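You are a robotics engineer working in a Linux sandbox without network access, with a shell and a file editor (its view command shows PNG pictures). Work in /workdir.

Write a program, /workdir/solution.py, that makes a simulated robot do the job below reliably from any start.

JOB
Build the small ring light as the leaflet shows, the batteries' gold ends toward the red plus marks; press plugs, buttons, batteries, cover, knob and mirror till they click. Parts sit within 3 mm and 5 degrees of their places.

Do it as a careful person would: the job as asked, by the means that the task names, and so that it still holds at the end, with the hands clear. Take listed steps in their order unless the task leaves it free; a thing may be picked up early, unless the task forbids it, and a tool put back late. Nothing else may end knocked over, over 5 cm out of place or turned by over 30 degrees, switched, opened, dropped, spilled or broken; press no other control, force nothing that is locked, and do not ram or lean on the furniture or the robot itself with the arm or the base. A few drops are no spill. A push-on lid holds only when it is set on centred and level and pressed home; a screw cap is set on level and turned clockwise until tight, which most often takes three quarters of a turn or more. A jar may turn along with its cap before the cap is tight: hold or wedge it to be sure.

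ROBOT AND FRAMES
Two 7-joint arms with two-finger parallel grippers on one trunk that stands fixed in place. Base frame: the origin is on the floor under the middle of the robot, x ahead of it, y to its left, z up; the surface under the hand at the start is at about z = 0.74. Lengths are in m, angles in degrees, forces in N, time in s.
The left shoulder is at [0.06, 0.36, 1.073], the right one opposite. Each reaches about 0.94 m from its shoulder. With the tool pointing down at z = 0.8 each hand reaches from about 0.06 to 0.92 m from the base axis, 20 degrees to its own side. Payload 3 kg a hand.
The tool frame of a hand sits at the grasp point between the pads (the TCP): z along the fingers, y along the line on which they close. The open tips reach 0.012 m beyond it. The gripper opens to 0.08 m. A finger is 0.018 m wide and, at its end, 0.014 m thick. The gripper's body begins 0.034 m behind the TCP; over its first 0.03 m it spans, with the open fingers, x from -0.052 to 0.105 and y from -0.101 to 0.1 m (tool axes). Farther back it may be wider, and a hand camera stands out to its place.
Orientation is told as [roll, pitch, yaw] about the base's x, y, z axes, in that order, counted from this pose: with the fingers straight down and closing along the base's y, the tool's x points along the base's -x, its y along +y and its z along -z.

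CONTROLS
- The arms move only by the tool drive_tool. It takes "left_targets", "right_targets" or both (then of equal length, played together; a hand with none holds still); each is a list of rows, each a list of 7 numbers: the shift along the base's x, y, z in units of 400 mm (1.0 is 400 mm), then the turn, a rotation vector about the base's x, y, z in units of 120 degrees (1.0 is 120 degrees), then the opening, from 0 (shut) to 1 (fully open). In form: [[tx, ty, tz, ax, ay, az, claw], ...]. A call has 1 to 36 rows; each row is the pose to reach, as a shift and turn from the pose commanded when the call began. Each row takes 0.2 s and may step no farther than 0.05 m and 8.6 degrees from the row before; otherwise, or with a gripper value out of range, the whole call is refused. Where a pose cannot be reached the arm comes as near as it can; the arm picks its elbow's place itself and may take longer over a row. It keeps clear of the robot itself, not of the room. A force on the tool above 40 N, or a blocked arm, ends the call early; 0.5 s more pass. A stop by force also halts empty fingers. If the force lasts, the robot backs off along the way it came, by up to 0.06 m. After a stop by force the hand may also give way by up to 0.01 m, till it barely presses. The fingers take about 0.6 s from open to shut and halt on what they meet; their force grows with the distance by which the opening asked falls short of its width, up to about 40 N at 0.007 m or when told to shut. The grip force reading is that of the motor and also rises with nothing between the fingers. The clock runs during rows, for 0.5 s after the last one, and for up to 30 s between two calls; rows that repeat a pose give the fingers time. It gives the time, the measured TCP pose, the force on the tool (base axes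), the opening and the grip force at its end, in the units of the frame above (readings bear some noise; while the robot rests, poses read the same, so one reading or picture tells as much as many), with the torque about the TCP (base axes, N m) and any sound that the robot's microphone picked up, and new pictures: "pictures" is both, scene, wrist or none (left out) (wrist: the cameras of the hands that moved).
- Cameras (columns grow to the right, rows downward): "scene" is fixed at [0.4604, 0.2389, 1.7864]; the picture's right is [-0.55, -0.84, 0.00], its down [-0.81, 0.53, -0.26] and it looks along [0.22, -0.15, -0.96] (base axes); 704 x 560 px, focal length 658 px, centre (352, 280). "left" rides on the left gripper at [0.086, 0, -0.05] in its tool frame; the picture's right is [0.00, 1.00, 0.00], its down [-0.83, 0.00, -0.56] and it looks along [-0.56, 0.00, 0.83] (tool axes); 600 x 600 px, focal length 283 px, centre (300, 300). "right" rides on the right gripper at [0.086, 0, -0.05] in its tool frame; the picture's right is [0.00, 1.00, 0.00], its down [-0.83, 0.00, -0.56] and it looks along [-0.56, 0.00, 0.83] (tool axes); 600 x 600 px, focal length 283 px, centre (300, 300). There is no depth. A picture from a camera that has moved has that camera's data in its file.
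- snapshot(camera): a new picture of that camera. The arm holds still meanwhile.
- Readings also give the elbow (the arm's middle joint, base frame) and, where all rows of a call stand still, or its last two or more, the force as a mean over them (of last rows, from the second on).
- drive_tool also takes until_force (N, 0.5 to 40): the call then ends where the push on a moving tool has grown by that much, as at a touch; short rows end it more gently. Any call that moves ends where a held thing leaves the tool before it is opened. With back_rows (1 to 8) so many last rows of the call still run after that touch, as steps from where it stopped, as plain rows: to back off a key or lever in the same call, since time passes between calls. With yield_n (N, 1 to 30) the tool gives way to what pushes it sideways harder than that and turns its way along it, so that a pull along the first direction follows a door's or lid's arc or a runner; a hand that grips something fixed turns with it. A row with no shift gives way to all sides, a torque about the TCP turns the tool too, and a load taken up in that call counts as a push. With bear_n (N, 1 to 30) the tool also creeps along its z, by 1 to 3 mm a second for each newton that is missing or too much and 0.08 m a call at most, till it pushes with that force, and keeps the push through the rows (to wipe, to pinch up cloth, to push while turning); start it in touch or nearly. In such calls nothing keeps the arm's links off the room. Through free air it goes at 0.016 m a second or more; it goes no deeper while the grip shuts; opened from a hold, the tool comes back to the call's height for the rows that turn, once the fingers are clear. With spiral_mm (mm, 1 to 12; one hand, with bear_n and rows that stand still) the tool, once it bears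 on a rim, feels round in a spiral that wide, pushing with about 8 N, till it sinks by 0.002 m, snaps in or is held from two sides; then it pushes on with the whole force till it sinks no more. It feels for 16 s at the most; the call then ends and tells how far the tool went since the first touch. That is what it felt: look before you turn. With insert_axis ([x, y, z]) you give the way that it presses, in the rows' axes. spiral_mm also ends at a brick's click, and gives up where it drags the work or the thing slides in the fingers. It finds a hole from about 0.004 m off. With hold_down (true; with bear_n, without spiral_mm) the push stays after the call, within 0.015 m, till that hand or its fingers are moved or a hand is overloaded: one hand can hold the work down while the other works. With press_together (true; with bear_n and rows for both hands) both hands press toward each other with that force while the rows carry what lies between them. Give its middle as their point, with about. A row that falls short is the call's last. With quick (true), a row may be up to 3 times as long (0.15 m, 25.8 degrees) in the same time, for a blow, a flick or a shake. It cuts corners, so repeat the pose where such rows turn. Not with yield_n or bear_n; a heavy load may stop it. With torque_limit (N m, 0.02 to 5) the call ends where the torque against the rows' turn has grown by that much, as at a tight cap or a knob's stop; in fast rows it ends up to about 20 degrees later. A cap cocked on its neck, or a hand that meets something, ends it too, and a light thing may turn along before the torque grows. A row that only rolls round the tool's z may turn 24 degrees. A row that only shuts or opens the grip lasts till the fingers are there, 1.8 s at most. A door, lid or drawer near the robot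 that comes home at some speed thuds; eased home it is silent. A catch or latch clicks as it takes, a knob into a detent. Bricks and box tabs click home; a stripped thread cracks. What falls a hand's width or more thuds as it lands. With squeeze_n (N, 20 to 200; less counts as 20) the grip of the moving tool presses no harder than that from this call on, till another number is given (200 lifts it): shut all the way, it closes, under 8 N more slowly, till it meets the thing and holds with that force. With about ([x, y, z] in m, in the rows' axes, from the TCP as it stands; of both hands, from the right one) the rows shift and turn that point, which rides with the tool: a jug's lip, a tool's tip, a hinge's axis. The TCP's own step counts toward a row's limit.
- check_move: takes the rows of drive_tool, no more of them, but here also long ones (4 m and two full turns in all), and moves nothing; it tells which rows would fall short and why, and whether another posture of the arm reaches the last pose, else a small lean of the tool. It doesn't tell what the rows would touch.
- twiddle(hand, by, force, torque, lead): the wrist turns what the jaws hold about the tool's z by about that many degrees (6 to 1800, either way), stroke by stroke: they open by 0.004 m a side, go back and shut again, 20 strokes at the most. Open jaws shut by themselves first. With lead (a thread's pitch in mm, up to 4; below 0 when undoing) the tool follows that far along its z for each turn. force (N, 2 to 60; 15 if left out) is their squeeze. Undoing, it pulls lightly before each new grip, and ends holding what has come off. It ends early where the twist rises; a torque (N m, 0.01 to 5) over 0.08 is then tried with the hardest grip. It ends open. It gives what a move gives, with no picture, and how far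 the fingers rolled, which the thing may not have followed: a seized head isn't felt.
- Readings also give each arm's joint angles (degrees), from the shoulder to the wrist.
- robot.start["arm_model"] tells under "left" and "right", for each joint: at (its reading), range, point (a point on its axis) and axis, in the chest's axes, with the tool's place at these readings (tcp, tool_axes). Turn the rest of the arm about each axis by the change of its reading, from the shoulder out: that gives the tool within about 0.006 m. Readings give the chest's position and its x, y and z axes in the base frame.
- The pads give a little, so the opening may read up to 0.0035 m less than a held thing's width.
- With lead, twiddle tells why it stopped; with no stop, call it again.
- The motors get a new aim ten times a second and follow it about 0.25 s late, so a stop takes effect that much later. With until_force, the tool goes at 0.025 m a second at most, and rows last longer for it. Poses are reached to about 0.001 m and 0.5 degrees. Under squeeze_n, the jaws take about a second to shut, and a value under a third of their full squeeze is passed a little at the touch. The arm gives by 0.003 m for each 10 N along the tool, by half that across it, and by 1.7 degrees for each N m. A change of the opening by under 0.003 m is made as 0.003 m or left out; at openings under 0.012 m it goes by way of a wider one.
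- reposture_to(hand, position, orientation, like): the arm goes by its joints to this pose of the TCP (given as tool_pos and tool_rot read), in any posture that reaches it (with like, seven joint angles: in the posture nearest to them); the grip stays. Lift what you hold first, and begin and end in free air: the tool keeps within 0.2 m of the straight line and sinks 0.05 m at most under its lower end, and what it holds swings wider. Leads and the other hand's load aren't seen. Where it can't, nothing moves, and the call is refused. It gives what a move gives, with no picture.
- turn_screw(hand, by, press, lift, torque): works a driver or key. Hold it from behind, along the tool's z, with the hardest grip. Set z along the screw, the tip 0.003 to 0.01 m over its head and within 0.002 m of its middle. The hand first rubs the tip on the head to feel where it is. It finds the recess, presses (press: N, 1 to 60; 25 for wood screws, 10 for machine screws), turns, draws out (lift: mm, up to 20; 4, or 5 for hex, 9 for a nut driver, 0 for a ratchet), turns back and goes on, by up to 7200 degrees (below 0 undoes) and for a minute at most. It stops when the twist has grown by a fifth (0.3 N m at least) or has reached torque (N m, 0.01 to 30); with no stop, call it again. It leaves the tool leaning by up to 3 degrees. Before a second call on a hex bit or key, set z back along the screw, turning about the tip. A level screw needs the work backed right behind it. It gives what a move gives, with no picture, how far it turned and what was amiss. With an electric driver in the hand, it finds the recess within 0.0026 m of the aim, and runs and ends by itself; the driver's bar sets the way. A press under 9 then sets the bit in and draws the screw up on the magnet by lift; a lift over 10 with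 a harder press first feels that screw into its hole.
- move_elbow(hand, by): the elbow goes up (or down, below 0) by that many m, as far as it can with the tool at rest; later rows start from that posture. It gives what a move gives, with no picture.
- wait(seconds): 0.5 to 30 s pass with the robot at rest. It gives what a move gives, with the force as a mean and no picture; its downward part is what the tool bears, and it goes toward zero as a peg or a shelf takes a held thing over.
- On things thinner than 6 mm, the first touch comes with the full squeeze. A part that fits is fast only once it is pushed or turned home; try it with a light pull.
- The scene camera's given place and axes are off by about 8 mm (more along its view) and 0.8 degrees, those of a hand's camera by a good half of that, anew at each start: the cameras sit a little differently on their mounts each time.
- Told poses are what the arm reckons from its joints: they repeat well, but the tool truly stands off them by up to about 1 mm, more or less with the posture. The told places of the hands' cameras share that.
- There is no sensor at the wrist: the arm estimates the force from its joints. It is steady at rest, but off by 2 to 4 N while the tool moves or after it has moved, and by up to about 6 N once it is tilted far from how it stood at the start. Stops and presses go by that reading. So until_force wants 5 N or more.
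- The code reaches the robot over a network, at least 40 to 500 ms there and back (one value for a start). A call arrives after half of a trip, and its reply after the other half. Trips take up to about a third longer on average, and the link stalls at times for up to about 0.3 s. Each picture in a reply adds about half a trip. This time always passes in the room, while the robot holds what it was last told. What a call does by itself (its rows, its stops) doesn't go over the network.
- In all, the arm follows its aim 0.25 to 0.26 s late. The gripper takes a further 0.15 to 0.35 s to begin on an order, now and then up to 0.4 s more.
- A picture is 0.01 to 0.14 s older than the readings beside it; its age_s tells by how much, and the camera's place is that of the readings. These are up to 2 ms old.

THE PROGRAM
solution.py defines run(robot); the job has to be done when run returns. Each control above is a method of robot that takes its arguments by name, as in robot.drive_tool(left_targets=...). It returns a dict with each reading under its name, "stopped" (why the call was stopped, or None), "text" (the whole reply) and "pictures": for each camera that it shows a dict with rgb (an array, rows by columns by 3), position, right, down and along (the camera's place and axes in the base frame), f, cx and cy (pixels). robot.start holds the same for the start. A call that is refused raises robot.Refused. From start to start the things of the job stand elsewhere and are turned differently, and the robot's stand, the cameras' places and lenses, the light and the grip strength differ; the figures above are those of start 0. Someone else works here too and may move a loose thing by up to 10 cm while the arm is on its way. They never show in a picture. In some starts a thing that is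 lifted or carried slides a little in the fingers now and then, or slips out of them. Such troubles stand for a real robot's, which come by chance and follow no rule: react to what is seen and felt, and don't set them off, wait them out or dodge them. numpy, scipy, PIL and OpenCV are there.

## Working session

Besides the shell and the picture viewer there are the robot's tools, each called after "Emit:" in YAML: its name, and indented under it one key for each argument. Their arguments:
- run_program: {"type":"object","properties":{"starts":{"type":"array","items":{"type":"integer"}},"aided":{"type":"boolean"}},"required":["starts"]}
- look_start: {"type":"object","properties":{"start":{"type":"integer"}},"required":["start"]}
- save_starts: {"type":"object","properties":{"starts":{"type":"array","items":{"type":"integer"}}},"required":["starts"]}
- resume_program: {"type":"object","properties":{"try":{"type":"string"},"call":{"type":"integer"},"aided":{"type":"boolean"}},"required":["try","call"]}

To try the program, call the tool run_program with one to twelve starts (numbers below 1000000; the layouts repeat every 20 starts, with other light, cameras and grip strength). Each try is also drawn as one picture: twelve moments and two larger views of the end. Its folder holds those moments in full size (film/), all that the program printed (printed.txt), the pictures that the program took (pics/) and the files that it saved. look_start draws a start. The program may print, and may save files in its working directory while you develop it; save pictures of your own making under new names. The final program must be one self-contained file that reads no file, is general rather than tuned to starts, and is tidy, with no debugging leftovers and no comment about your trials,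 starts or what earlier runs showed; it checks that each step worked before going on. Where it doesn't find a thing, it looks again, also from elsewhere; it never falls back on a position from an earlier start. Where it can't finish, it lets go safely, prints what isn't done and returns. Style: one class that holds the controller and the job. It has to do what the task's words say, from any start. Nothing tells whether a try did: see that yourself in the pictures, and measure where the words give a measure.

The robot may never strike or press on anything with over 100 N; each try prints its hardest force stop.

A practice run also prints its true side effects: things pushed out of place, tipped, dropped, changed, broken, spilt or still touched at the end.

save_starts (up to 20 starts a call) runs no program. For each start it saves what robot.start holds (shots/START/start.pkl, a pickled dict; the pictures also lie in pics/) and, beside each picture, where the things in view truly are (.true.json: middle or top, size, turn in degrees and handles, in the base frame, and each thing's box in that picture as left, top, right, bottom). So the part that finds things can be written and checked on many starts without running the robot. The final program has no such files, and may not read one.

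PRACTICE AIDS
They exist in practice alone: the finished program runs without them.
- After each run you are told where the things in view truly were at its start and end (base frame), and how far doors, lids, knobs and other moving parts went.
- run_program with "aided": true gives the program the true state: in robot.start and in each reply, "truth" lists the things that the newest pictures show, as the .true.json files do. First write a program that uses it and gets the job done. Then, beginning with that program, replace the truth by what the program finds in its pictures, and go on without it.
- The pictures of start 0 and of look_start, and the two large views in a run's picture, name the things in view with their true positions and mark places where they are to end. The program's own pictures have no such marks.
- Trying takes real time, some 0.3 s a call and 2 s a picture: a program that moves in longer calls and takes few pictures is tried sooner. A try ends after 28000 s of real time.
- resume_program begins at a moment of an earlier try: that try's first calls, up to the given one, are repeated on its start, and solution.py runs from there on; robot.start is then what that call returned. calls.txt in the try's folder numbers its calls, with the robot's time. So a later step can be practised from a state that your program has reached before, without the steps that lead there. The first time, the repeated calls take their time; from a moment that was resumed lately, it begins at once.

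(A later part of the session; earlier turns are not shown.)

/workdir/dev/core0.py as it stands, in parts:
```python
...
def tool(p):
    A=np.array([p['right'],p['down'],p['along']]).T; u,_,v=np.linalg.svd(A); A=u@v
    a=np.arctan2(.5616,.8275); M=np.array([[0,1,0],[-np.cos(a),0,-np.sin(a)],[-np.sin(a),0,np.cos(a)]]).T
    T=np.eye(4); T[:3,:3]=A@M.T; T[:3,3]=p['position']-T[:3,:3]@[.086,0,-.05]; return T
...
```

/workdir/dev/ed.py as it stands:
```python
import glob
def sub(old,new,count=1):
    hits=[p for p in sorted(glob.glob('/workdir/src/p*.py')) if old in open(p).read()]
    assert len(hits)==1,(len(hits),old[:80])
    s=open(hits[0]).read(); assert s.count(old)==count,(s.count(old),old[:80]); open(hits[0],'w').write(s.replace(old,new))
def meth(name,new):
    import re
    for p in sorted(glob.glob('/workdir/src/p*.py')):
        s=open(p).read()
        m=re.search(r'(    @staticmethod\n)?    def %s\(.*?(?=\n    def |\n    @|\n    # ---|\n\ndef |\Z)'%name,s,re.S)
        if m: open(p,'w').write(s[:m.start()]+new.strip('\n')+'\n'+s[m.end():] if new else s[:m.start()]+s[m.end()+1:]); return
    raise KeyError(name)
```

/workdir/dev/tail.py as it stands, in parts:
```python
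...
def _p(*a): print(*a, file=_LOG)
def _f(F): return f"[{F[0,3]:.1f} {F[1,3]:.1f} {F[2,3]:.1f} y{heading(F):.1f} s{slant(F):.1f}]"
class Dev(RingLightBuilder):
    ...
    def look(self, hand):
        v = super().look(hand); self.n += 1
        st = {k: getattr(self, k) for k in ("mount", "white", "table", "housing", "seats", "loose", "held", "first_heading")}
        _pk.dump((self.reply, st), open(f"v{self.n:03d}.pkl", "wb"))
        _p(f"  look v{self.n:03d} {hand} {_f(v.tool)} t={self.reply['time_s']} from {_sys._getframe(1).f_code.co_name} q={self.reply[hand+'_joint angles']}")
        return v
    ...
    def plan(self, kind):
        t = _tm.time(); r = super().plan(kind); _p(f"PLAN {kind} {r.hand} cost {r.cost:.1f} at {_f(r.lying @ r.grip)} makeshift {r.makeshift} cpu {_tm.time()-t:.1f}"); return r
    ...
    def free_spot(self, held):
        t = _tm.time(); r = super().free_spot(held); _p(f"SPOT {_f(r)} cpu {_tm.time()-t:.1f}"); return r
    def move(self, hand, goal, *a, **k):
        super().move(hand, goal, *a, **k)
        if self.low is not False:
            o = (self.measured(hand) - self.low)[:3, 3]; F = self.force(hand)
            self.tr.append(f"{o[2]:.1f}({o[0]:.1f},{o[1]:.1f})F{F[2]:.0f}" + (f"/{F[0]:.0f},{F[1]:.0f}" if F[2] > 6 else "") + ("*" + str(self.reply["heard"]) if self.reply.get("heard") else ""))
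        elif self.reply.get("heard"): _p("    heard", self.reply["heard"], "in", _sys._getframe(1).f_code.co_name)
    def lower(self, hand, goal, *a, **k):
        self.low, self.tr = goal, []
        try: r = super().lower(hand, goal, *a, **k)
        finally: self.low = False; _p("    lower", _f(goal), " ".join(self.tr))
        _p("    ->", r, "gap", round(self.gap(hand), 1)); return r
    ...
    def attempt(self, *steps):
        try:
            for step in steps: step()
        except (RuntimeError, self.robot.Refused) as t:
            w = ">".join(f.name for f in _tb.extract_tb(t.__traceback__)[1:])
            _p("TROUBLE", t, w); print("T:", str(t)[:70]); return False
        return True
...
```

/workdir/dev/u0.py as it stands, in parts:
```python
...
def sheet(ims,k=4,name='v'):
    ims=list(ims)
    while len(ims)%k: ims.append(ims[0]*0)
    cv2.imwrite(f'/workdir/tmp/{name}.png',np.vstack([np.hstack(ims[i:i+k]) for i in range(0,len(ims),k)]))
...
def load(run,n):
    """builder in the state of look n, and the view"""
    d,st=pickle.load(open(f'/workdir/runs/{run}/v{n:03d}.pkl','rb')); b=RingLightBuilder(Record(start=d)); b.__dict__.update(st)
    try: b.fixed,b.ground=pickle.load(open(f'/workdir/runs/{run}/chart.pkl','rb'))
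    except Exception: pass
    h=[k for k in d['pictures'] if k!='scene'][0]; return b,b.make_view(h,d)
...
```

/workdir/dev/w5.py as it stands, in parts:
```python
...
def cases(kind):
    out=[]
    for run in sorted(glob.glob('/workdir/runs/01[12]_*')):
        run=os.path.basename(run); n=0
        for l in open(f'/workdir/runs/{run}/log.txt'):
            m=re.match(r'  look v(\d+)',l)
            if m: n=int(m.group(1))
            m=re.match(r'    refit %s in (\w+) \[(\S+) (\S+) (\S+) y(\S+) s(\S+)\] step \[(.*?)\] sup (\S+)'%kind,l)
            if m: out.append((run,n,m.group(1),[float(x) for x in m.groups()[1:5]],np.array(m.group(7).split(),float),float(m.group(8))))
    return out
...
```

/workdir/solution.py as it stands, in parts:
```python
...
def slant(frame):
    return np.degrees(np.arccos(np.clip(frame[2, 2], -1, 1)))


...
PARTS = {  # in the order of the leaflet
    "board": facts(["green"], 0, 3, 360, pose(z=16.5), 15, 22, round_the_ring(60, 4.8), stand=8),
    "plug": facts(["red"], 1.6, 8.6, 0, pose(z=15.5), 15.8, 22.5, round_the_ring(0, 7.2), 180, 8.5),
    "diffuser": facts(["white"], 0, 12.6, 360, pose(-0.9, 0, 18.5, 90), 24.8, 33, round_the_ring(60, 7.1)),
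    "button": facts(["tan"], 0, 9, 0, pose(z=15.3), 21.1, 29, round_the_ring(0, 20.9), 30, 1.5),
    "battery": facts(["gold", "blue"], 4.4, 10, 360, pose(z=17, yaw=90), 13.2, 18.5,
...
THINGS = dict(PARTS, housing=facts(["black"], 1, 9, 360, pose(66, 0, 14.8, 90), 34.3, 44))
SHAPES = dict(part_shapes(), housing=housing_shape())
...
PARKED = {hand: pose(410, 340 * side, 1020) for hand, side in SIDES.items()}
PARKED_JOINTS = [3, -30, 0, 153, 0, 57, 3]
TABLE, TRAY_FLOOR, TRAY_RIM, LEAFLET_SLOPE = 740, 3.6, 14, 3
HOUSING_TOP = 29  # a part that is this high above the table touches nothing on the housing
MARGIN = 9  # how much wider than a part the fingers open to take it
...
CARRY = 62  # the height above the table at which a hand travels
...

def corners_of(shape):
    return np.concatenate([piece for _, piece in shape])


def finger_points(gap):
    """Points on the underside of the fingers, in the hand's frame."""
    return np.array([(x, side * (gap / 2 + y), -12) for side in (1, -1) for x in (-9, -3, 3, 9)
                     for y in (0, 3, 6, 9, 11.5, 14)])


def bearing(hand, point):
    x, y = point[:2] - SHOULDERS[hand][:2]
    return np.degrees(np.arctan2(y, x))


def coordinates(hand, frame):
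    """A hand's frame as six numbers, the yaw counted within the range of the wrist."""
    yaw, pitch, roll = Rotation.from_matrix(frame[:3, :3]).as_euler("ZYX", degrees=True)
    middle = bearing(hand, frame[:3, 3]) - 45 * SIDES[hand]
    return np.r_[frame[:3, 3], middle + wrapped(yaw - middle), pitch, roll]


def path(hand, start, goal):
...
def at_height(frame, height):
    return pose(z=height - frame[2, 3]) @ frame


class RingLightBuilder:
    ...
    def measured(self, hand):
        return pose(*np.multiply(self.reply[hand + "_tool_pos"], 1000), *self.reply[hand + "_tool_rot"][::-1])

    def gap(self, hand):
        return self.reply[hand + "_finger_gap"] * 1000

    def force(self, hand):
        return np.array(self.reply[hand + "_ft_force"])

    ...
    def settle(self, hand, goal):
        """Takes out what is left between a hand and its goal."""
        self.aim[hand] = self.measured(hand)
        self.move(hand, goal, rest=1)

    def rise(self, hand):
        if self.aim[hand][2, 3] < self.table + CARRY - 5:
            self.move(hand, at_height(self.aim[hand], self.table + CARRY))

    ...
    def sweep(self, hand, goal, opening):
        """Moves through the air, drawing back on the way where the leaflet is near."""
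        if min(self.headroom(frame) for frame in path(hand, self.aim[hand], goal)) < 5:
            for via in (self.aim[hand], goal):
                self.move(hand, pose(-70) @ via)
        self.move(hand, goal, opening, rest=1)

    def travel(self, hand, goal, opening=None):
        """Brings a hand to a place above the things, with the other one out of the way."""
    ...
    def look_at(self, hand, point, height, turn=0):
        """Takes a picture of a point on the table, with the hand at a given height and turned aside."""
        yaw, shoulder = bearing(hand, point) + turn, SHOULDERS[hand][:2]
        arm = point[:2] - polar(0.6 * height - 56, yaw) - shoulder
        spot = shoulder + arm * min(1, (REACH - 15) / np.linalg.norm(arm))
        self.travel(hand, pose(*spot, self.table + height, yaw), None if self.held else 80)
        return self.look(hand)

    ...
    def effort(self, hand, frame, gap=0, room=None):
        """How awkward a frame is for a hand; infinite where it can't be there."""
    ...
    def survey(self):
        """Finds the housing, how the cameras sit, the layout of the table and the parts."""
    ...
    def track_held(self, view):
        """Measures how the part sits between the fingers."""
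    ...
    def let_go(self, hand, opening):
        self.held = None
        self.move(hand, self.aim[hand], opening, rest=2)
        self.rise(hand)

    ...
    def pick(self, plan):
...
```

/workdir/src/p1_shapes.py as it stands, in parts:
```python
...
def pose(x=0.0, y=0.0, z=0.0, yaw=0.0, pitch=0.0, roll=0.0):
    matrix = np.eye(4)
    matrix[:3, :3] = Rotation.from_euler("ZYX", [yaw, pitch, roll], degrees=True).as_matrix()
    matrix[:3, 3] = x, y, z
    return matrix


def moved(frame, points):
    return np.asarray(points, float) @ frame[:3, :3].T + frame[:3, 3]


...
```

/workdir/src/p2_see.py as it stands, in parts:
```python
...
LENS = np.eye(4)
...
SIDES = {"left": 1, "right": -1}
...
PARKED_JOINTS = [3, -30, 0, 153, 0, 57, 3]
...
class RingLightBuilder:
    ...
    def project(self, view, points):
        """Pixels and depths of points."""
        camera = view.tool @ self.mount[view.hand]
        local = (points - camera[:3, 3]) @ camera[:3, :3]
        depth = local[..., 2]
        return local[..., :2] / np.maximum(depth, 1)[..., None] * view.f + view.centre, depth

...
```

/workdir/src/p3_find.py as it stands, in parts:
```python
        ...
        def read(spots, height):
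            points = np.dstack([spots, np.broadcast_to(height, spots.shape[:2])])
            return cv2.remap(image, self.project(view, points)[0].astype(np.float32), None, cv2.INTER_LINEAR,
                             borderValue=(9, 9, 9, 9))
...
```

```bash
cd /workdir/dev; cat > y2.py <<'E'
from u0 import *
from scipy.optimize import least_squares
s=pickle.load(open('/workdir/shots/0/start.pkl','rb')); M=s['arm_model']
def fk(h,q):
    m=M[h]; T=np.eye(4); pts=[]
    for a,p,ax,v in zip(m['at'],m['point'],m['axis'],q):
        p=np.array(p)*1000; R=np.eye(4); R[:3,:3]=Rotation.from_rotvec(np.array(ax)*(v-a),degrees=True).as_matrix(); R[:3,3]=p-R[:3,:3]@p; T=T@R; pts.append(moved(T,p)+(0,0,1073))
    F=np.eye(4); F[:3,3]=np.array(m['tcp'])*1000; F[:3,:3]=np.array(m['tool_axes']).T@np.diag([-1,1,-1]); return pose(z=1073)@T@F,np.array(pts)
def ik(h,G,q0,w=0.02):
    r=np.array(M[h]['range'])
    def e(q):
        F,p=fk(h,q); return np.r_[(F-G)[:3,3],5*Rotation.from_matrix(F[:3,:3]@G[:3,:3].T).as_rotvec(degrees=True),w*(q-q0)]
    o=least_squares(e,np.clip(q0,r[:,0]+6,r[:,1]-6),bounds=(r[:,0]+5,r[:,1]-5)); return o.x,np.linalg.norm(o.fun[:6])
if __name__=='__main__':
    print(fk('left',M['left']['at'])[0])
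    for h,sd in SIDES.items():
      for x,z in((430,1000),(500,950),(550,1050)):
        for spin in(45,135,225,315):
            G=pose(x,0,z,roll=-90*sd)@pose(yaw=spin); q,e=ik(h,G,np.array(PARKED_JOINTS,float)); F,p=fk(h,q)
            print(h,x,z,spin,q.round(0),round(e,1),'elbow',p[3].round(0),'wrist',p[5].round(0),'cam',moved(G,LENS[:3,3]).round(0))
E
python3 y2.py
```

```text
[[   1.    -0.    -0.   488.6]
 [   0.     1.     0.   264.6]
 [   0.     0.     1.  1010.7]
 [   0.     0.     0.     1. ]]
left 430 1000 45 [ 11.   6.  13. 146. 112.  78. -20.] 0.0 elbow [ 165.  319. 1380.] wrist [ 392.  207. 1079.] cam [ 369.   50. 1061.]
left 430 1000 135 [ 10.   6.  15. 146. 112.  77.  70.] 0.0 elbow [ 165.  320. 1380.] wrist [ 392.  207. 1079.] cam [ 491.   50. 1061.]
left 430 1000 225 [ 134.  -79. -116.  131. -109.  -28.  -36.] 0.0 elbow [ 335.  535. 1100.] wrist [444. 207. 913.] cam [491.  50. 939.]
left 430 1000 315 [  13.    6.   12.  146.  112.   78. -110.] 0.0 elbow [ 165.  319. 1380.] wrist [ 392.  207. 1079.] cam [369.  50. 939.]
left 500 950 45 [  3.  22.  18. 133. 106.  76. -22.] 0.0 elbow [ 249.  324. 1337.] wrist [ 466.  207. 1031.] cam [ 439.   50. 1011.]
left 500 950 135 [  0.  22.  21. 133. 105.  75.  68.] 0.0 elbow [ 251.  329. 1336.] wrist [ 466.  207. 1031.] cam [ 561.   50. 1011.]
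left 500 950 225 [ 139.  -94. -109.  106. -155.  -28.    7.] 3.9 elbow [ 347.  508. 1024.] wrist [566. 207. 898.] cam [561.  50. 889.]
left 500 950 315 [   6.   22.   15.  133.  106.   77. -112.] 0.0 elbow [ 247.  318. 1338.] wrist [ 465.  207. 1031.] cam [439.  50. 889.]
left 550 1050 45 [  5.  14.  15. 127. 103.  75.  -7.] 0.0 elbow [ 210.  325. 1361.] wrist [ 496.  207. 1120.] cam [ 489.   50. 1111.]
left 550 1050 135 [  3.  14.  17. 127. 103.  75.  82.] 0.0 elbow [ 211.  327. 1361.] wrist [ 496.  207. 1120.] cam [ 611.   50. 1111.]
left 550 1050 225 [ 125.  -94.  -93.  134.   -9.   11. -131.] 0.0 elbow [ 310.  569. 1047.] wrist [ 462.  207. 1044.] cam [611.  50. 989.]
left 550 1050 315 [  7.  14.  13. 127. 103.  75. -97.] 0.0 elbow [ 209.  323. 1361.] wrist [ 496.  207. 1120.] cam [489.  50. 989.]
right 430 1000 45 [  13.    6.   12.  146.  112.   78. -110.] 0.0 elbow [ 165. -319. 1380.] wrist [ 392. -207. 1079.] cam [369. -50. 939.]
right 430 1000 135 [ 134.  -79. -116.  131. -110.  -28.  -36.] 0.0 elbow [ 335. -535. 1100.] wrist [ 444. -207.  913.] cam [491. -50. 939.]
right 430 1000 225 [ 10.   6.  15. 146. 112.  77.  70.] 0.0 elbow [ 165. -320. 1380.] wrist [ 392. -207. 1080.] cam [ 491.  -50. 1061.]
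right 430 1000 315 [ 11.   6.  13. 146. 112.  78. -20.] 0.0 elbow [ 165. -319. 1380.] wrist [ 392. -207. 1079.] cam [ 369.  -50. 1061.]
right 500 950 45 [   6.   22.   15.  133.  106.   77. -112.] 0.0 elbow [ 247. -318. 1338.] wrist [ 465. -207. 1031.] cam [439. -50. 889.]
right 500 950 135 [ 139.  -94. -109.  106. -155.  -28.    7.] 4.0 elbow [ 347. -508. 1024.] wrist [ 566. -207.  898.] cam [561. -50. 889.]
right 500 950 225 [  0.  22.  21. 133. 105.  75.  68.] 0.0 elbow [ 251. -329. 1336.] wrist [ 466. -207. 1031.] cam [ 561.  -50. 1011.]
right 500 950 315 [  3.  22.  18. 133. 106.  76. -22.] 0.0 elbow [ 249. -324. 1337.] wrist [ 465. -207. 1031.] cam [ 439.  -50. 1011.]
right 550 1050 45 [  7.  14.  13. 127. 103.  75. -97.] 0.0 elbow [ 209. -324. 1361.] wrist [ 496. -207. 1120.] cam [489. -50. 989.]
right 550 1050 135 [ 125.  -94.  -93.  134.   -8.   11. -131.] 0.0 elbow [ 310. -569. 1047.] wrist [ 462. -207. 1044.] cam [611. -50. 989.]
right 550 1050 225 [  3.  14.  17. 127. 103.  74.  82.] 0.0 elbow [ 211. -327. 1361.] wrist [ 496. -207. 1120.] cam [ 611.  -50. 1111.]
right 550 1050 315 [  5.  14.  15. 127. 103.  75.  -7.] 0.0 elbow [ 210. -325. 1361.] wrist [ 496. -207. 1120.] cam [ 489.  -50. 1111.]
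```

```bash
cd /workdir/dev; cat > e10.py <<'E'
from ed import *
sub('''PARKED_JOINTS = [3, -30, 0, 153, 0, 57, 3]
''','''PARKED_JOINTS = [3, -30, 0, 153, 0, 57, 3]
FACING_JOINTS = [5, 25, 15, 130, 105, 75, -30]  # the posture in which the hands point at each other
''')
sub('''def corners_of(shape):
    return np.concatenate([piece for _, piece in shape])
''','''def corners_of(shape):
    return np.concatenate([piece for _, piece in shape])


def height_of(kind):
    return corners_of(SHAPES[kind])[:, 2].max()


def under_grips(kind):
    """Ways to hold a part by its underside that leave room for the other hand's usual grip."""
    grip = pose(z=height_of(kind), roll=180) @ PARTS[kind].grip
    if kind == "diffuser":
        return [pose(-66) @ pose(yaw=turn) @ pose(66) @ grip @ pose(yaw=flip) for turn in (22, -22) for flip in (0, 180)]
    return [grip @ pose(yaw=turn) for turn in (90, -90)]


def width_in(kind, grip):
    """How wide a part is between the fingers."""
    if slant(grip) > 90 and kind in ("board", "cover"):
        return {"board": 25.5, "cover": 46.6}[kind]
    return THINGS[kind].gap
''')
meth('park','''
    def reposture(self, hand, goal, joints):
        """Brings a hand to a frame by its joints, in a posture like the given one."""
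        angles = Rotation.from_matrix(goal[:3, :3]).as_euler("xyz", degrees=True)
        self.reply = self.robot.reposture_to(hand=hand, position=(goal[:3, 3] / 1000).tolist(),
                                             orientation=angles.tolist(), like=joints)
        self.aim[hand] = self.measured(hand)
        if self.reply["stopped"]:
            raise RuntimeError(f"the {hand} hand did not arrive: {self.reply['stopped']}")

    def park(self, hand):
        """Draws a hand back, with the elbow straight above the arm and so clear of any wall."""
        if np.linalg.norm(self.aim[hand] - PARKED[hand]) < 3:
            return
        self.rise(hand)
        back = self.aim[hand] @ pose(z=60) if slant(self.aim[hand]) > 45 else pose(-30) @ self.aim[hand]
        self.move(hand, at_height(back, max(back[2, 3], self.table + 170)))
        try:
            self.reposture(hand, PARKED[hand], PARKED_JOINTS)
        except self.robot.Refused:
            self.sweep(hand, PARKED[hand], None)
''')
E
python3 e10.py; cat > flip.py <<'E'

# ---- development: lay parts upside down
class Flipper(Dev):
    def flip(self, kind):
        self.pick(self.plan(kind)); held = self.held; giver = held.hand; taker = "left" if giver == "right" else "right"
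        self.track_held(self.look(giver)); self.park(giver); under = under_grips(kind)[0]; w = width_in(kind, under)
        self.move(taker, self.aim[taker], w + MARGIN, rest=2)
        meeting = pose(moved(self.housing, (-46, 0, 0))[0] - 60, 0, 920, roll=-90 * SIDES[giver]) @ pose(yaw=45 * SIDES[giver])
        self.reposture(giver, meeting, FACING_JOINTS); self.look(giver)
        for under in under_grips(kind):
            frame = self.aim[giver] @ np.linalg.inv(held.grip) @ under
            if frame[2, 0] < 0 or kind == "diffuser": break
        self.reposture(taker, frame @ pose(z=50), FACING_JOINTS); self.look(taker)
        self.move(taker, frame @ pose(z=20), rest=1); self.settle(taker, frame @ pose(z=15))
        self.move(taker, frame, rest=2, until_force=12); self.move(taker, frame, 0, rest=3); self.look(taker)
        _p("HANDOVER", kind, self.gap(taker), self.gap(giver), self.force(taker), self.force(giver), (self.measured(taker) - frame)[:3, 3], self.reply[taker + "_elbow"], self.reply[giver + "_elbow"])
        self.move(giver, self.aim[giver], 80, rest=2); self.park(giver); self.park(taker)
        held.hand = taker; held.grip = pose(z=height_of(kind), roll=180) @ under; self.look(taker)
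        lying = self.free_spot(held); self.travel(taker, at_height(lying @ held.grip, self.table + CARRY)); self.look(taker)
        self.lower(taker, lying @ held.grip, 6, most=3); self.let_go(taker, w + MARGIN)
        _p("FLIPPED", kind, _f(lying))
        part = Record(kind=kind, pose=lying, sight=np.array([0, 0, 1])); self.loose.append(part)
        above = at_height(lying @ PARTS[kind].grip, self.table + CARRY)
        if self.effort(taker, above) == np.inf: above = above @ pose(yaw=180)
        for f in (pose(-8) @ above @ pose(y=45), above): self.travel(taker, f); self.look(taker)
        self.look_at(taker, lying[:3, 3], 170)
    def build(self):
        self.survey()
        for kind in ("cover", "diffuser", "board", "mirror", "knob", "button", "plug"):
            self.attempt(self.get_clear, lambda: self.flip(kind))
def run(robot):
    Flipper(robot).build(); _p("END")
E
cd ..; cat > build.sh <<'E'
#!/bin/bash
cd /workdir
if [ "$1" = final ]; then cat src/p*.py > solution.py; elif [ -n "$1" ]; then cat src/p*.py dev/tail.py dev/$1.py > solution.py; else cat src/p*.py dev/tail.py > solution.py; fi
python3 -m py_compile solution.py && wc -l solution.py
E
./build.sh flip
```

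```text
1270 solution.py
```

Emit:
run_program:
  starts: [145,148]

```text
start 145: the program ran to its end; ended at 451 s after 263 calls; force stops 2, the hardest at 46 N; side effects: none; picture: runs/020_start145/film.png
truly, at the start (base frame, m): ring light housing middle [0.534, 0.06, 0.753], turned -85.0 degrees; curved lamp board middle [0.604, 0.36, 0.757], turned -88.0 degrees; curved diffuser middle [0.609, -0.343, 0.75], turned -96.0 degrees; curved lamp board middle [0.546, 0.358, 0.757], turned -88.0 degrees; curved diffuser middle [0.551, -0.336, 0.75], turned -96.0 degrees; curved lamp board middle [0.488, 0.356, 0.757], turned -88.0 degrees; curved diffuser middle [0.494, -0.33, 0.75], turned -96.0 degrees; link plug middle [0.611, 0.23, 0.748], turned -88.0 degrees; lock button middle [0.625, -0.214, 0.749], turned -96.0 degrees; link plug middle [0.559, 0.228, 0.748], turned -88.0 degrees; lock button middle [0.57, -0.208, 0.749], turned -96.0 degrees; link plug middle [0.507, 0.227, 0.748], turned -88.0 degrees; lock button middle [0.515, -0.202, 0.749], turned -96.0 degrees; blue battery middle [0.411, 0.386, 0.755], turned -88.0 degrees; blue battery middle [0.414, 0.301, 0.755], turned -88.0 degrees; battery cover middle [0.423, -0.356, 0.749], turned -96.0 degrees
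truly, at the end (base frame, m): ring light housing middle [0.534, 0.06, 0.753], turned -85.0 degrees; curved lamp board middle [0.604, 0.36, 0.757], turned -88.0 degrees; curved diffuser middle [0.609, -0.343, 0.75], turned -96.0 degrees; curved lamp board middle [0.546, 0.358, 0.757], turned -88.0 degrees; curved diffuser middle [0.551, -0.336, 0.75], turned -96.0 degrees; curved lamp board middle [0.488, 0.356, 0.757], turned -88.0 degrees; curved diffuser middle [0.394, 0.159, 0.755], turned -169.0 degrees; link plug middle [0.611, 0.23, 0.748], turned -88.0 degrees; lock button middle [0.46, 0.13, 0.745], turned -9.0 degrees; link plug middle [0.559, 0.228, 0.748], turned -88.0 degrees; lock button middle [0.57, -0.208, 0.749], turned -96.0 degrees; link plug middle [0.464, 0.006, 0.904], turned -11.0 degrees; lock button middle [0.515, -0.202, 0.749], turned -96.0 degrees; blue battery middle [0.411, 0.387, 0.755], turned -88.0 degrees; blue battery middle [0.414, 0.302, 0.755], turned -88.0 degrees; battery cover middle [0.409, -0.05, 0.745], turned -60.0 degrees
T: the left hand did not arrive: out of reach
T: the left hand did not arrive: out of reach
T: the right hand did not arrive: stopped in row 2 (right hand): the forc
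T: the left hand did not arrive: stopped in row 2 (right hand): the force

start 148: the program ran to its end; ended at 505 s after 313 calls; force stops 1, the hardest at 52 N; side effects: rl cover on the floor; picture: runs/020_start148/film.png
truly, at the start (base frame, m): ring light housing middle [0.548, 0.043, 0.753], turned -94.0 degrees; curved lamp board middle [0.605, 0.358, 0.757], turned -88.0 degrees; curved diffuser middle [0.621, -0.281, 0.75], turned -96.0 degrees; curved lamp board middle [0.547, 0.356, 0.757], turned -88.0 degrees; curved diffuser middle [0.563, -0.275, 0.75], turned -96.0 degrees; curved lamp board middle [0.489, 0.354, 0.757], turned -88.0 degrees; curved diffuser middle [0.505, -0.269, 0.75], turned -96.0 degrees; link plug middle [0.611, 0.228, 0.748], turned -88.0 degrees; lock button middle [0.636, -0.152, 0.749], turned -96.0 degrees; link plug middle [0.559, 0.226, 0.748], turned -88.0 degrees; lock button middle [0.581, -0.147, 0.749], turned -96.0 degrees; link plug middle [0.507, 0.224, 0.748], turned -88.0 degrees; lock button middle [0.527, -0.141, 0.749], turned -96.0 degrees; blue battery middle [0.412, 0.384, 0.755], turned -88.0 degrees; blue battery middle [0.414, 0.299, 0.755], turned -88.0 degrees; battery cover middle [0.435, -0.295, 0.749], turned -96.0 degrees
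truly, at the end (base frame, m): ring light housing middle [0.548, 0.043, 0.753], turned -94.0 degrees; curved lamp board middle [0.605, 0.358, 0.757], turned -88.0 degrees; curved diffuser middle [0.621, -0.281, 0.75], turned -96.0 degrees; curved lamp board middle [0.547, 0.356, 0.757], turned -88.0 degrees; curved diffuser middle [0.563, -0.275, 0.75], turned -96.0 degrees; curved lamp board middle [0.402, 0.093, 0.744], turned -120.0 degrees; curved diffuser middle [0.449, -0.037, 0.746], turned -2.0 degrees; link plug middle [0.478, 0.003, 0.908], turned -5.0 degrees; lock button middle [0.469, 0.26, 0.749], turned 5.0 degrees; link plug middle [0.559, 0.226, 0.748], turned -88.0 degrees; lock button middle [0.581, -0.147, 0.749], turned -96.0 degrees; link plug middle [0.507, 0.224, 0.748], turned -88.0 degrees; lock button middle [0.471, -0.222, 0.749], turned -99.0 degrees; blue battery middle [0.412, 0.384, 0.755], turned -88.0 degrees; blue battery middle [0.414, 0.299, 0.755], turned -88.0 degrees; dimmer knob middle [0.48, -0.13, 0.751], turned 169.0 degrees
T: the left hand did not arrive: stopped (left hand): the held thing left
T: the left hand did not arrive: stopped in row 2 (right hand): the force
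```

```bash
cd /workdir; for s in 145 148; do echo == $s; grep -E "^(PLAN|HANDOVER|FLIPPED|TROUBLE)|from flip" runs/020_start$s/log.txt | sed 's/ t=.* from flip//' | awk '!/^  look/ || /s(8|9)[0-9]\./' | cut -c1-200; done
```

```text
== 145
PLAN cover right cost 1.1 at [426.6 -355.9 758.5 y-5.6 s0.0] makeshift False cpu 0.0
  look v018 right [474.3 0.3 920.6 y-89.9 s89.8] q=[1.7, 24.4, 20.3, 135.6, 106.5, 75.3, -27.5]
  look v019 left [475.1 71.1 920.3 y90.3 s89.7] q=[-6.7, 22.0, 18.8, 139.5, 97.9, 79.7, 63.0]
  look v020 left [475.3 21.1 920.0 y90.4 s89.7] q=[-3.0, 23.9, 22.1, 136.9, 103.6, 75.7, 62.6]
HANDOVER cover 46.199999999999996 63.2 [0.4 5.6 1.4] [-3.3 -1.7  0.4] [ 0.61 -0.07 -0.1 ] [0.2589, 0.3391, 1.3309] [0.26, -0.3258, 1.3291]
FLIPPED cover [410.0 -50.0 740.2 y-150.0 s0.0]
PLAN diffuser right cost 1.0 at [505.5 -331.5 762.1 y83.6 s0.0] makeshift False cpu 0.1
  look v029 right [474.3 0.0 920.6 y-89.7 s89.8] q=[1.2, 24.5, 20.7, 135.5, 106.1, 75.2, -27.3]
  look v030 left [493.8 73.8 907.3 y-90.2 s89.7] q=[-70.3, 96.6, 70.6, 143.3, 1.5, 15.4, -178.9]
  look v031 left [495.1 24.2 906.0 y-89.1 s90.1] q=[-61.7, 99.0, 72.3, 140.3, 5.9, 9.7, -182.8]
HANDOVER diffuser 25.2 24.8 [0.  1.2 0.2] [-1.1 -0.6  2.6] [ 0.32  0.45 -0.61] [0.2749, 0.5939, 0.999] [0.2609, -0.327, 1.3278]
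TROUBLE the left hand did not arrive: out of reach <lambda>>flip>park>park>sweep>move>move
PLAN board left cost 0.3 at [616.2 360.3 768.4 y2.0 s0.0] makeshift False cpu 0.1
TROUBLE the left hand did not arrive: out of reach <lambda>>flip>pick>travel>sweep>move>move
PLAN mirror right cost 0.7 at [438.1 -241.6 759.1 y15.0 s0.0] makeshift False cpu 0.1
  look v035 right [474.7 0.0 919.6 y-89.6 s89.9] q=[1.2, 24.7, 20.6, 135.4, 105.9, 75.3, -27.0]
  look v036 left [473.7 71.0 919.8 y90.7 s89.8] q=[-6.3, 21.8, 18.5, 140.0, 98.6, 79.8, 63.0]
  look v037 left [474.5 21.0 919.3 y91.3 s89.7] q=[-2.5, 23.7, 21.8, 137.4, 104.8, 75.6, 62.4]
HANDOVER mirror 49.0 48.599999999999994 [1.1 3.8 1.8] [-2.2  0.   1.3] [-0.01  0.13 -0.25] [0.2582, 0.3379, 1.331] [0.2619, -0.327, 1.3279]
FLIPPED mirror [500.0 -50.0 740.2 y-135.0 s0.0]
PLAN knob left cost 0.6 at [435.4 224.3 760.8 y-15.0 s0.0] makeshift False cpu 0.1
  look v046 left [474.4 -0.2 920.4 y89.7 s89.7] q=[1.8, 24.4, 20.2, 135.5, 106.2, 75.2, -27.1]
  look v047 right [474.1 -71.2 920.1 y-89.4 s90.4] q=[-6.7, 22.4, 18.6, 139.6, 98.0, 80.5, 62.8]
  look v048 right [474.0 -21.2 920.5 y-89.3 s90.5] q=[-3.0, 24.3, 21.9, 136.9, 103.6, 76.7, 62.4]
HANDOVER knob 19.0 19.7 [-3.3 -0.5  1.8] [ 3.   2.5 -0.7] [ 0.22 -0.11 -0.3 ] [0.2611, -0.34, 1.3301] [0.2602, 0.3249, 1.3291]
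TROUBLE the right hand did not arrive: stopped in row 2 (right hand): the force on the tool passed its limit at 40 N (the readings are from after the stop); the commanded pose is now the measured one 
PLAN button right cost 0.1 at [625.8 -212.8 759.1 y15.0 s0.0] makeshift False cpu 0.2
  look v054 right [475.0 -0.3 919.9 y-89.6 s89.7] q=[1.6, 24.6, 20.2, 135.4, 106.1, 75.3, -27.3]
  look v055 left [474.7 70.7 919.5 y90.0 s90.2] q=[-7.2, 22.4, 19.3, 139.5, 98.1, 79.9, 62.5]
  look v056 left [475.4 21.0 920.0 y89.5 s90.3] q=[-3.5, 24.4, 22.4, 136.6, 103.1, 76.1, 62.4]
HANDOVER button 19.7 20.7 [3.3 2.8 1.8] [-3.  2.  1.] [0.28 0.31 0.34] [0.2621, 0.341, 1.3289] [0.2598, -0.3262, 1.3289]
FLIPPED button [460.0 130.0 740.2 y-120.0 s0.0]
PLAN plug left cost 0.3 at [506.5 226.7 759.4 y-15.0 s0.0] makeshift False cpu 0.2
  look v065 left [474.8 0.2 920.0 y90.0 s90.1] q=[1.7, 24.6, 20.1, 135.4, 106.1, 75.6, -27.3]
  look v066 right [474.0 -72.3 920.7 y-90.3 s89.8] q=[-6.7, 21.8, 18.6, 139.9, 98.0, 79.9, 63.0]
  look v067 right [474.0 -22.3 919.9 y-90.3 s89.8] q=[-2.9, 23.8, 21.8, 137.2, 103.7, 76.0, 62.5]
HANDOVER plug 17.7 15.0 [-1.4 -1.5  1.1] [ 0.5  4.2 -0.3] [-0.36 -0.08 -0.53] [0.259, -0.3389, 1.3309] [0.261, 0.3259, 1.328]
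TROUBLE the left hand did not arrive: stopped in row 2 (right hand): the force on the tool passed its limit at 46 N (the readings are from after the stop) (hand on the other arm); the commanded pose i
== 148
PLAN cover right cost 1.2 at [436.7 -296.2 758.3 y-4.3 s0.0] makeshift False cpu 0.0
  look v018 right [489.0 -0.0 920.3 y-89.8 s90.0] q=[4.5, 25.5, 16.8, 133.1, 105.9, 76.4, -25.7]
  look v019 left [488.9 70.9 920.3 y90.3 s89.9] q=[-8.1, 23.6, 19.9, 137.3, 97.3, 79.0, 64.1]
  look v020 left [488.8 20.2 920.6 y90.8 s89.5] q=[-4.2, 25.2, 23.1, 134.7, 102.7, 74.5, 64.3]
HANDOVER cover 46.0 63.2 [ 1.   3.2 -0.4] [ 2.3 -1.5  1.8] [-0.29 -0.54  0.42] [0.2652, 0.3419, 1.3271] [0.2651, -0.32, 1.3242]
TROUBLE the left hand did not arrive: stopped (left hand): the held thing left the tool; the commanded pose is now the measured one <lambda>>flip>park>park>reposture
PLAN diffuser right cost 0.9 at [516.5 -270.9 762.0 y84.0 s0.0] makeshift False cpu 0.1
  look v024 right [489.0 -0.1 919.7 y-89.6 s89.8] q=[4.3, 25.5, 17.0, 133.1, 105.7, 76.2, -25.5]
  look v025 left [509.1 74.0 906.2 y-89.5 s90.1] q=[-69.2, 97.8, 70.9, 140.3, -0.4, 17.4, -176.8]
  look v026 left [509.1 24.1 905.8 y-89.9 s90.1] q=[-60.6, 98.8, 72.8, 137.4, 4.9, 12.3, -180.6]
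HANDOVER diffuser 25.2 24.7 [ 3.4  5.9 -1.4] [-0.1 -3.5  4.6] [ 0.25  0.16 -0.38] [0.2802, 0.59, 1.0008] [0.2637, -0.321, 1.3251]
FLIPPED diffuser [450.0 -50.0 740.2 y-90.0 s0.0]
PLAN board left cost 0.6 at [500.8 353.6 768.3 y1.9 s0.0] makeshift False cpu 0.1
  look v035 left [488.5 0.1 920.0 y89.7 s89.9] q=[3.8, 25.5, 17.5, 133.2, 105.6, 76.0, -25.9]
  look v036 right [487.4 -73.4 919.8 y-89.9 s90.0] q=[-8.5, 23.6, 19.9, 137.4, 96.7, 79.4, 63.5]
  look v037 right [488.0 -23.8 920.7 y-89.5 s90.4] q=[-4.8, 25.7, 23.0, 134.7, 102.0, 75.8, 63.2]
HANDOVER board 24.2 14.8 [-0.1 -2.9  4.4] [ 2.7  4.3 -1.6] [-0.01 -0.39  0.52] [0.2669, -0.3451, 1.3251] [0.265, 0.3208, 1.324]
FLIPPED board [390.0 100.0 740.2 y150.0 s0.0]
PLAN mirror right cost 0.6 at [449.3 -181.3 759.0 y30.0 s0.0] makeshift False cpu 0.1
  look v046 right [488.6 -0.1 919.9 y-90.1 s90.0] q=[4.3, 25.4, 17.0, 133.3, 106.2, 76.4, -26.0]
  look v047 left [488.6 71.4 920.9 y90.5 s89.5] q=[-8.4, 23.3, 20.3, 137.3, 96.9, 78.6, 64.0]
  look v048 left [488.7 20.4 919.6 y90.6 s89.5] q=[-4.5, 25.4, 23.4, 134.6, 102.3, 74.4, 64.0]
HANDOVER mirror 46.5 48.9 [ 2.8  4.8 -0.7] [ 1.  -3.3  3.1] [-0.1  -0.49 -0.3 ] [0.266, 0.3429, 1.326] [0.265, -0.3199, 1.3242]
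FLIPPED mirror [490.0 130.0 740.2 y-135.0 s0.0]
PLAN knob left cost 0.5 at [435.7 221.4 760.7 y-15.0 s0.0] makeshift False cpu 0.1
  look v057 left [488.6 0.1 920.1 y89.8 s89.9] q=[3.9, 25.4, 17.4, 133.2, 105.7, 76.0, -25.8]
  look v058 right [488.3 -70.7 920.4 y-89.7 s90.4] q=[-8.3, 23.8, 20.0, 137.3, 97.2, 79.5, 63.8]
  look v059 right [487.8 -20.4 920.2 y-89.7 s90.4] q=[-4.5, 25.8, 23.2, 134.6, 102.6, 75.5, 63.3]
HANDOVER knob 19.0 19.5 [ 1.1 -3.7  3.4] [1.9 4.1 0.3] [-0.07  0.52 -0.48] [0.2681, -0.3441, 1.3251] [0.265, 0.3211, 1.325]
FLIPPED knob [480.0 -130.0 743.8 y120.0 s0.0]
PLAN button right cost 0.1 at [636.5 -152.4 759.0 y15.0 s0.0] makeshift False cpu 0.2
  look v068 right [488.8 -0.2 920.3 y-89.5 s89.8] q=[4.0, 25.5, 17.3, 133.1, 105.6, 76.0, -25.6]
  look v069 left [488.4 71.0 920.0 y90.1 s90.1] q=[-8.2, 23.7, 20.0, 137.2, 97.2, 79.2, 63.8]
  look v070 left [488.3 21.8 920.2 y89.6 s90.5] q=[-4.6, 25.8, 23.1, 134.7, 102.5, 75.7, 63.8]
HANDOVER button 19.5 20.5 [ 2.9  4.9 -0.6] [ 1.2 -2.2  1.3] [-0.36  0.92 -0.1 ] [0.2679, 0.3438, 1.3251] [0.2651, -0.3212, 1.324]
FLIPPED button [470.0 260.0 743.8 y-105.0 s0.0]
PLAN plug left cost 0.3 at [610.5 227.4 759.3 y-15.0 s0.0] makeshift False cpu 0.2
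  look v079 left [488.3 -0.1 920.0 y90.1 s90.1] q=[3.9, 25.6, 17.5, 133.2, 105.8, 76.2, -26.0]
  look v080 right [488.0 -73.1 920.3 y-90.3 s89.7] q=[-8.1, 23.4, 19.7, 137.4, 96.9, 79.1, 64.2]
  look v081 right [488.0 -23.0 920.0 y-90.4 s89.6] q=[-4.3, 25.3, 22.8, 134.8, 102.3, 75.1, 63.8]
HANDOVER plug 17.7 14.8 [ 1.8 -3.1  1.1] [0.1 3.6 1.7] [-0.04 -0.44 -0.28] [0.2649, -0.343, 1.326] [0.265, 0.321, 1.324]
TROUBLE the left hand did not arrive: stopped in row 2 (right hand): the force on the tool passed its limit at 52 N (the readings are from after the stop) (hand on the other arm); the commanded pose i
```

```bash
cd /workdir/dev; export OMP_NUM_THREADS=1 OPENBLAS_NUM_THREADS=1; grep -A3 "^FLIPPED" ../runs/020_start14*/log.txt | grep -E "FLIPPED|look" | sed 's/ t=.*//; s/.*log.txt.//' | awk '/FLIPPED/{printf "\n%s ",$2} /look/{printf "%s ",$2}'; cat > y3.py <<'E'
from u0 import *
import re
ims=[]
for run in('020_start145','020_start148'):
    L=open(f'/workdir/runs/{run}/log.txt').read().split('\n')
    for i,l in enumerate(L):
        if l.startswith('FLIPPED'):
            k=l.split()[1]; c=np.array(re.search(r'\[(.*?) y',l).group(1).split(),float)+(0,0,6); ns=[int(x.split()[1][1:]) for x in L[i:] if x.startswith('  look')][:2]
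            if run[-1]=='5' and k!='cover': continue
            for n in ns:
                b,v=load(run,n); uv,d=b.project(v,c); h=v.f/d*{'board':70,'diffuser':70,'cover':48,'mirror':36}.get(k,20); kk=150/h
                im=cv2.warpAffine((255*(v.rgb[...,::-1]/255.)**.8).astype(np.uint8),np.array([[kk,0,150-uv[0]*kk],[0,kk,150-uv[1]*kk]]),(300,300),flags=cv2.INTER_CUBIC)[::-1,::-1].copy()
                cv2.putText(im,f'{k} {run[-3:]} {n}',(5,20),0,.55,(0,255,255),2); ims.append(im)
for run,n in(('020_start148',20),('020_start148',59),('020_start148',81),('020_start148',21)):
    b,v=load(run,n); im=(255*(v.rgb[...,::-1]/255.)**.8).astype(np.uint8)[::-1,::-1]; uv,d=b.project(v,v.tool[:3,3]); u=(599-uv).astype(int)
    im=cv2.resize(im[max(u[1]-110,0):u[1]+110,u[0]-110:u[0]+110],(300,300),interpolation=cv2.INTER_CUBIC); cv2.putText(im,f'{run[-3:]} {n}',(5,20),0,.55,(0,255,255),2); ims.append(im)
sheet(ims)
E
python3 y3.py
```

```text
cover v023 v024 
mirror v040 v041 
button v059 v060 
diffuser v029 v030 v031 
board v040 v041 
mirror v051 v052 
knob v062 v063 
button v073 v074 v075 
```

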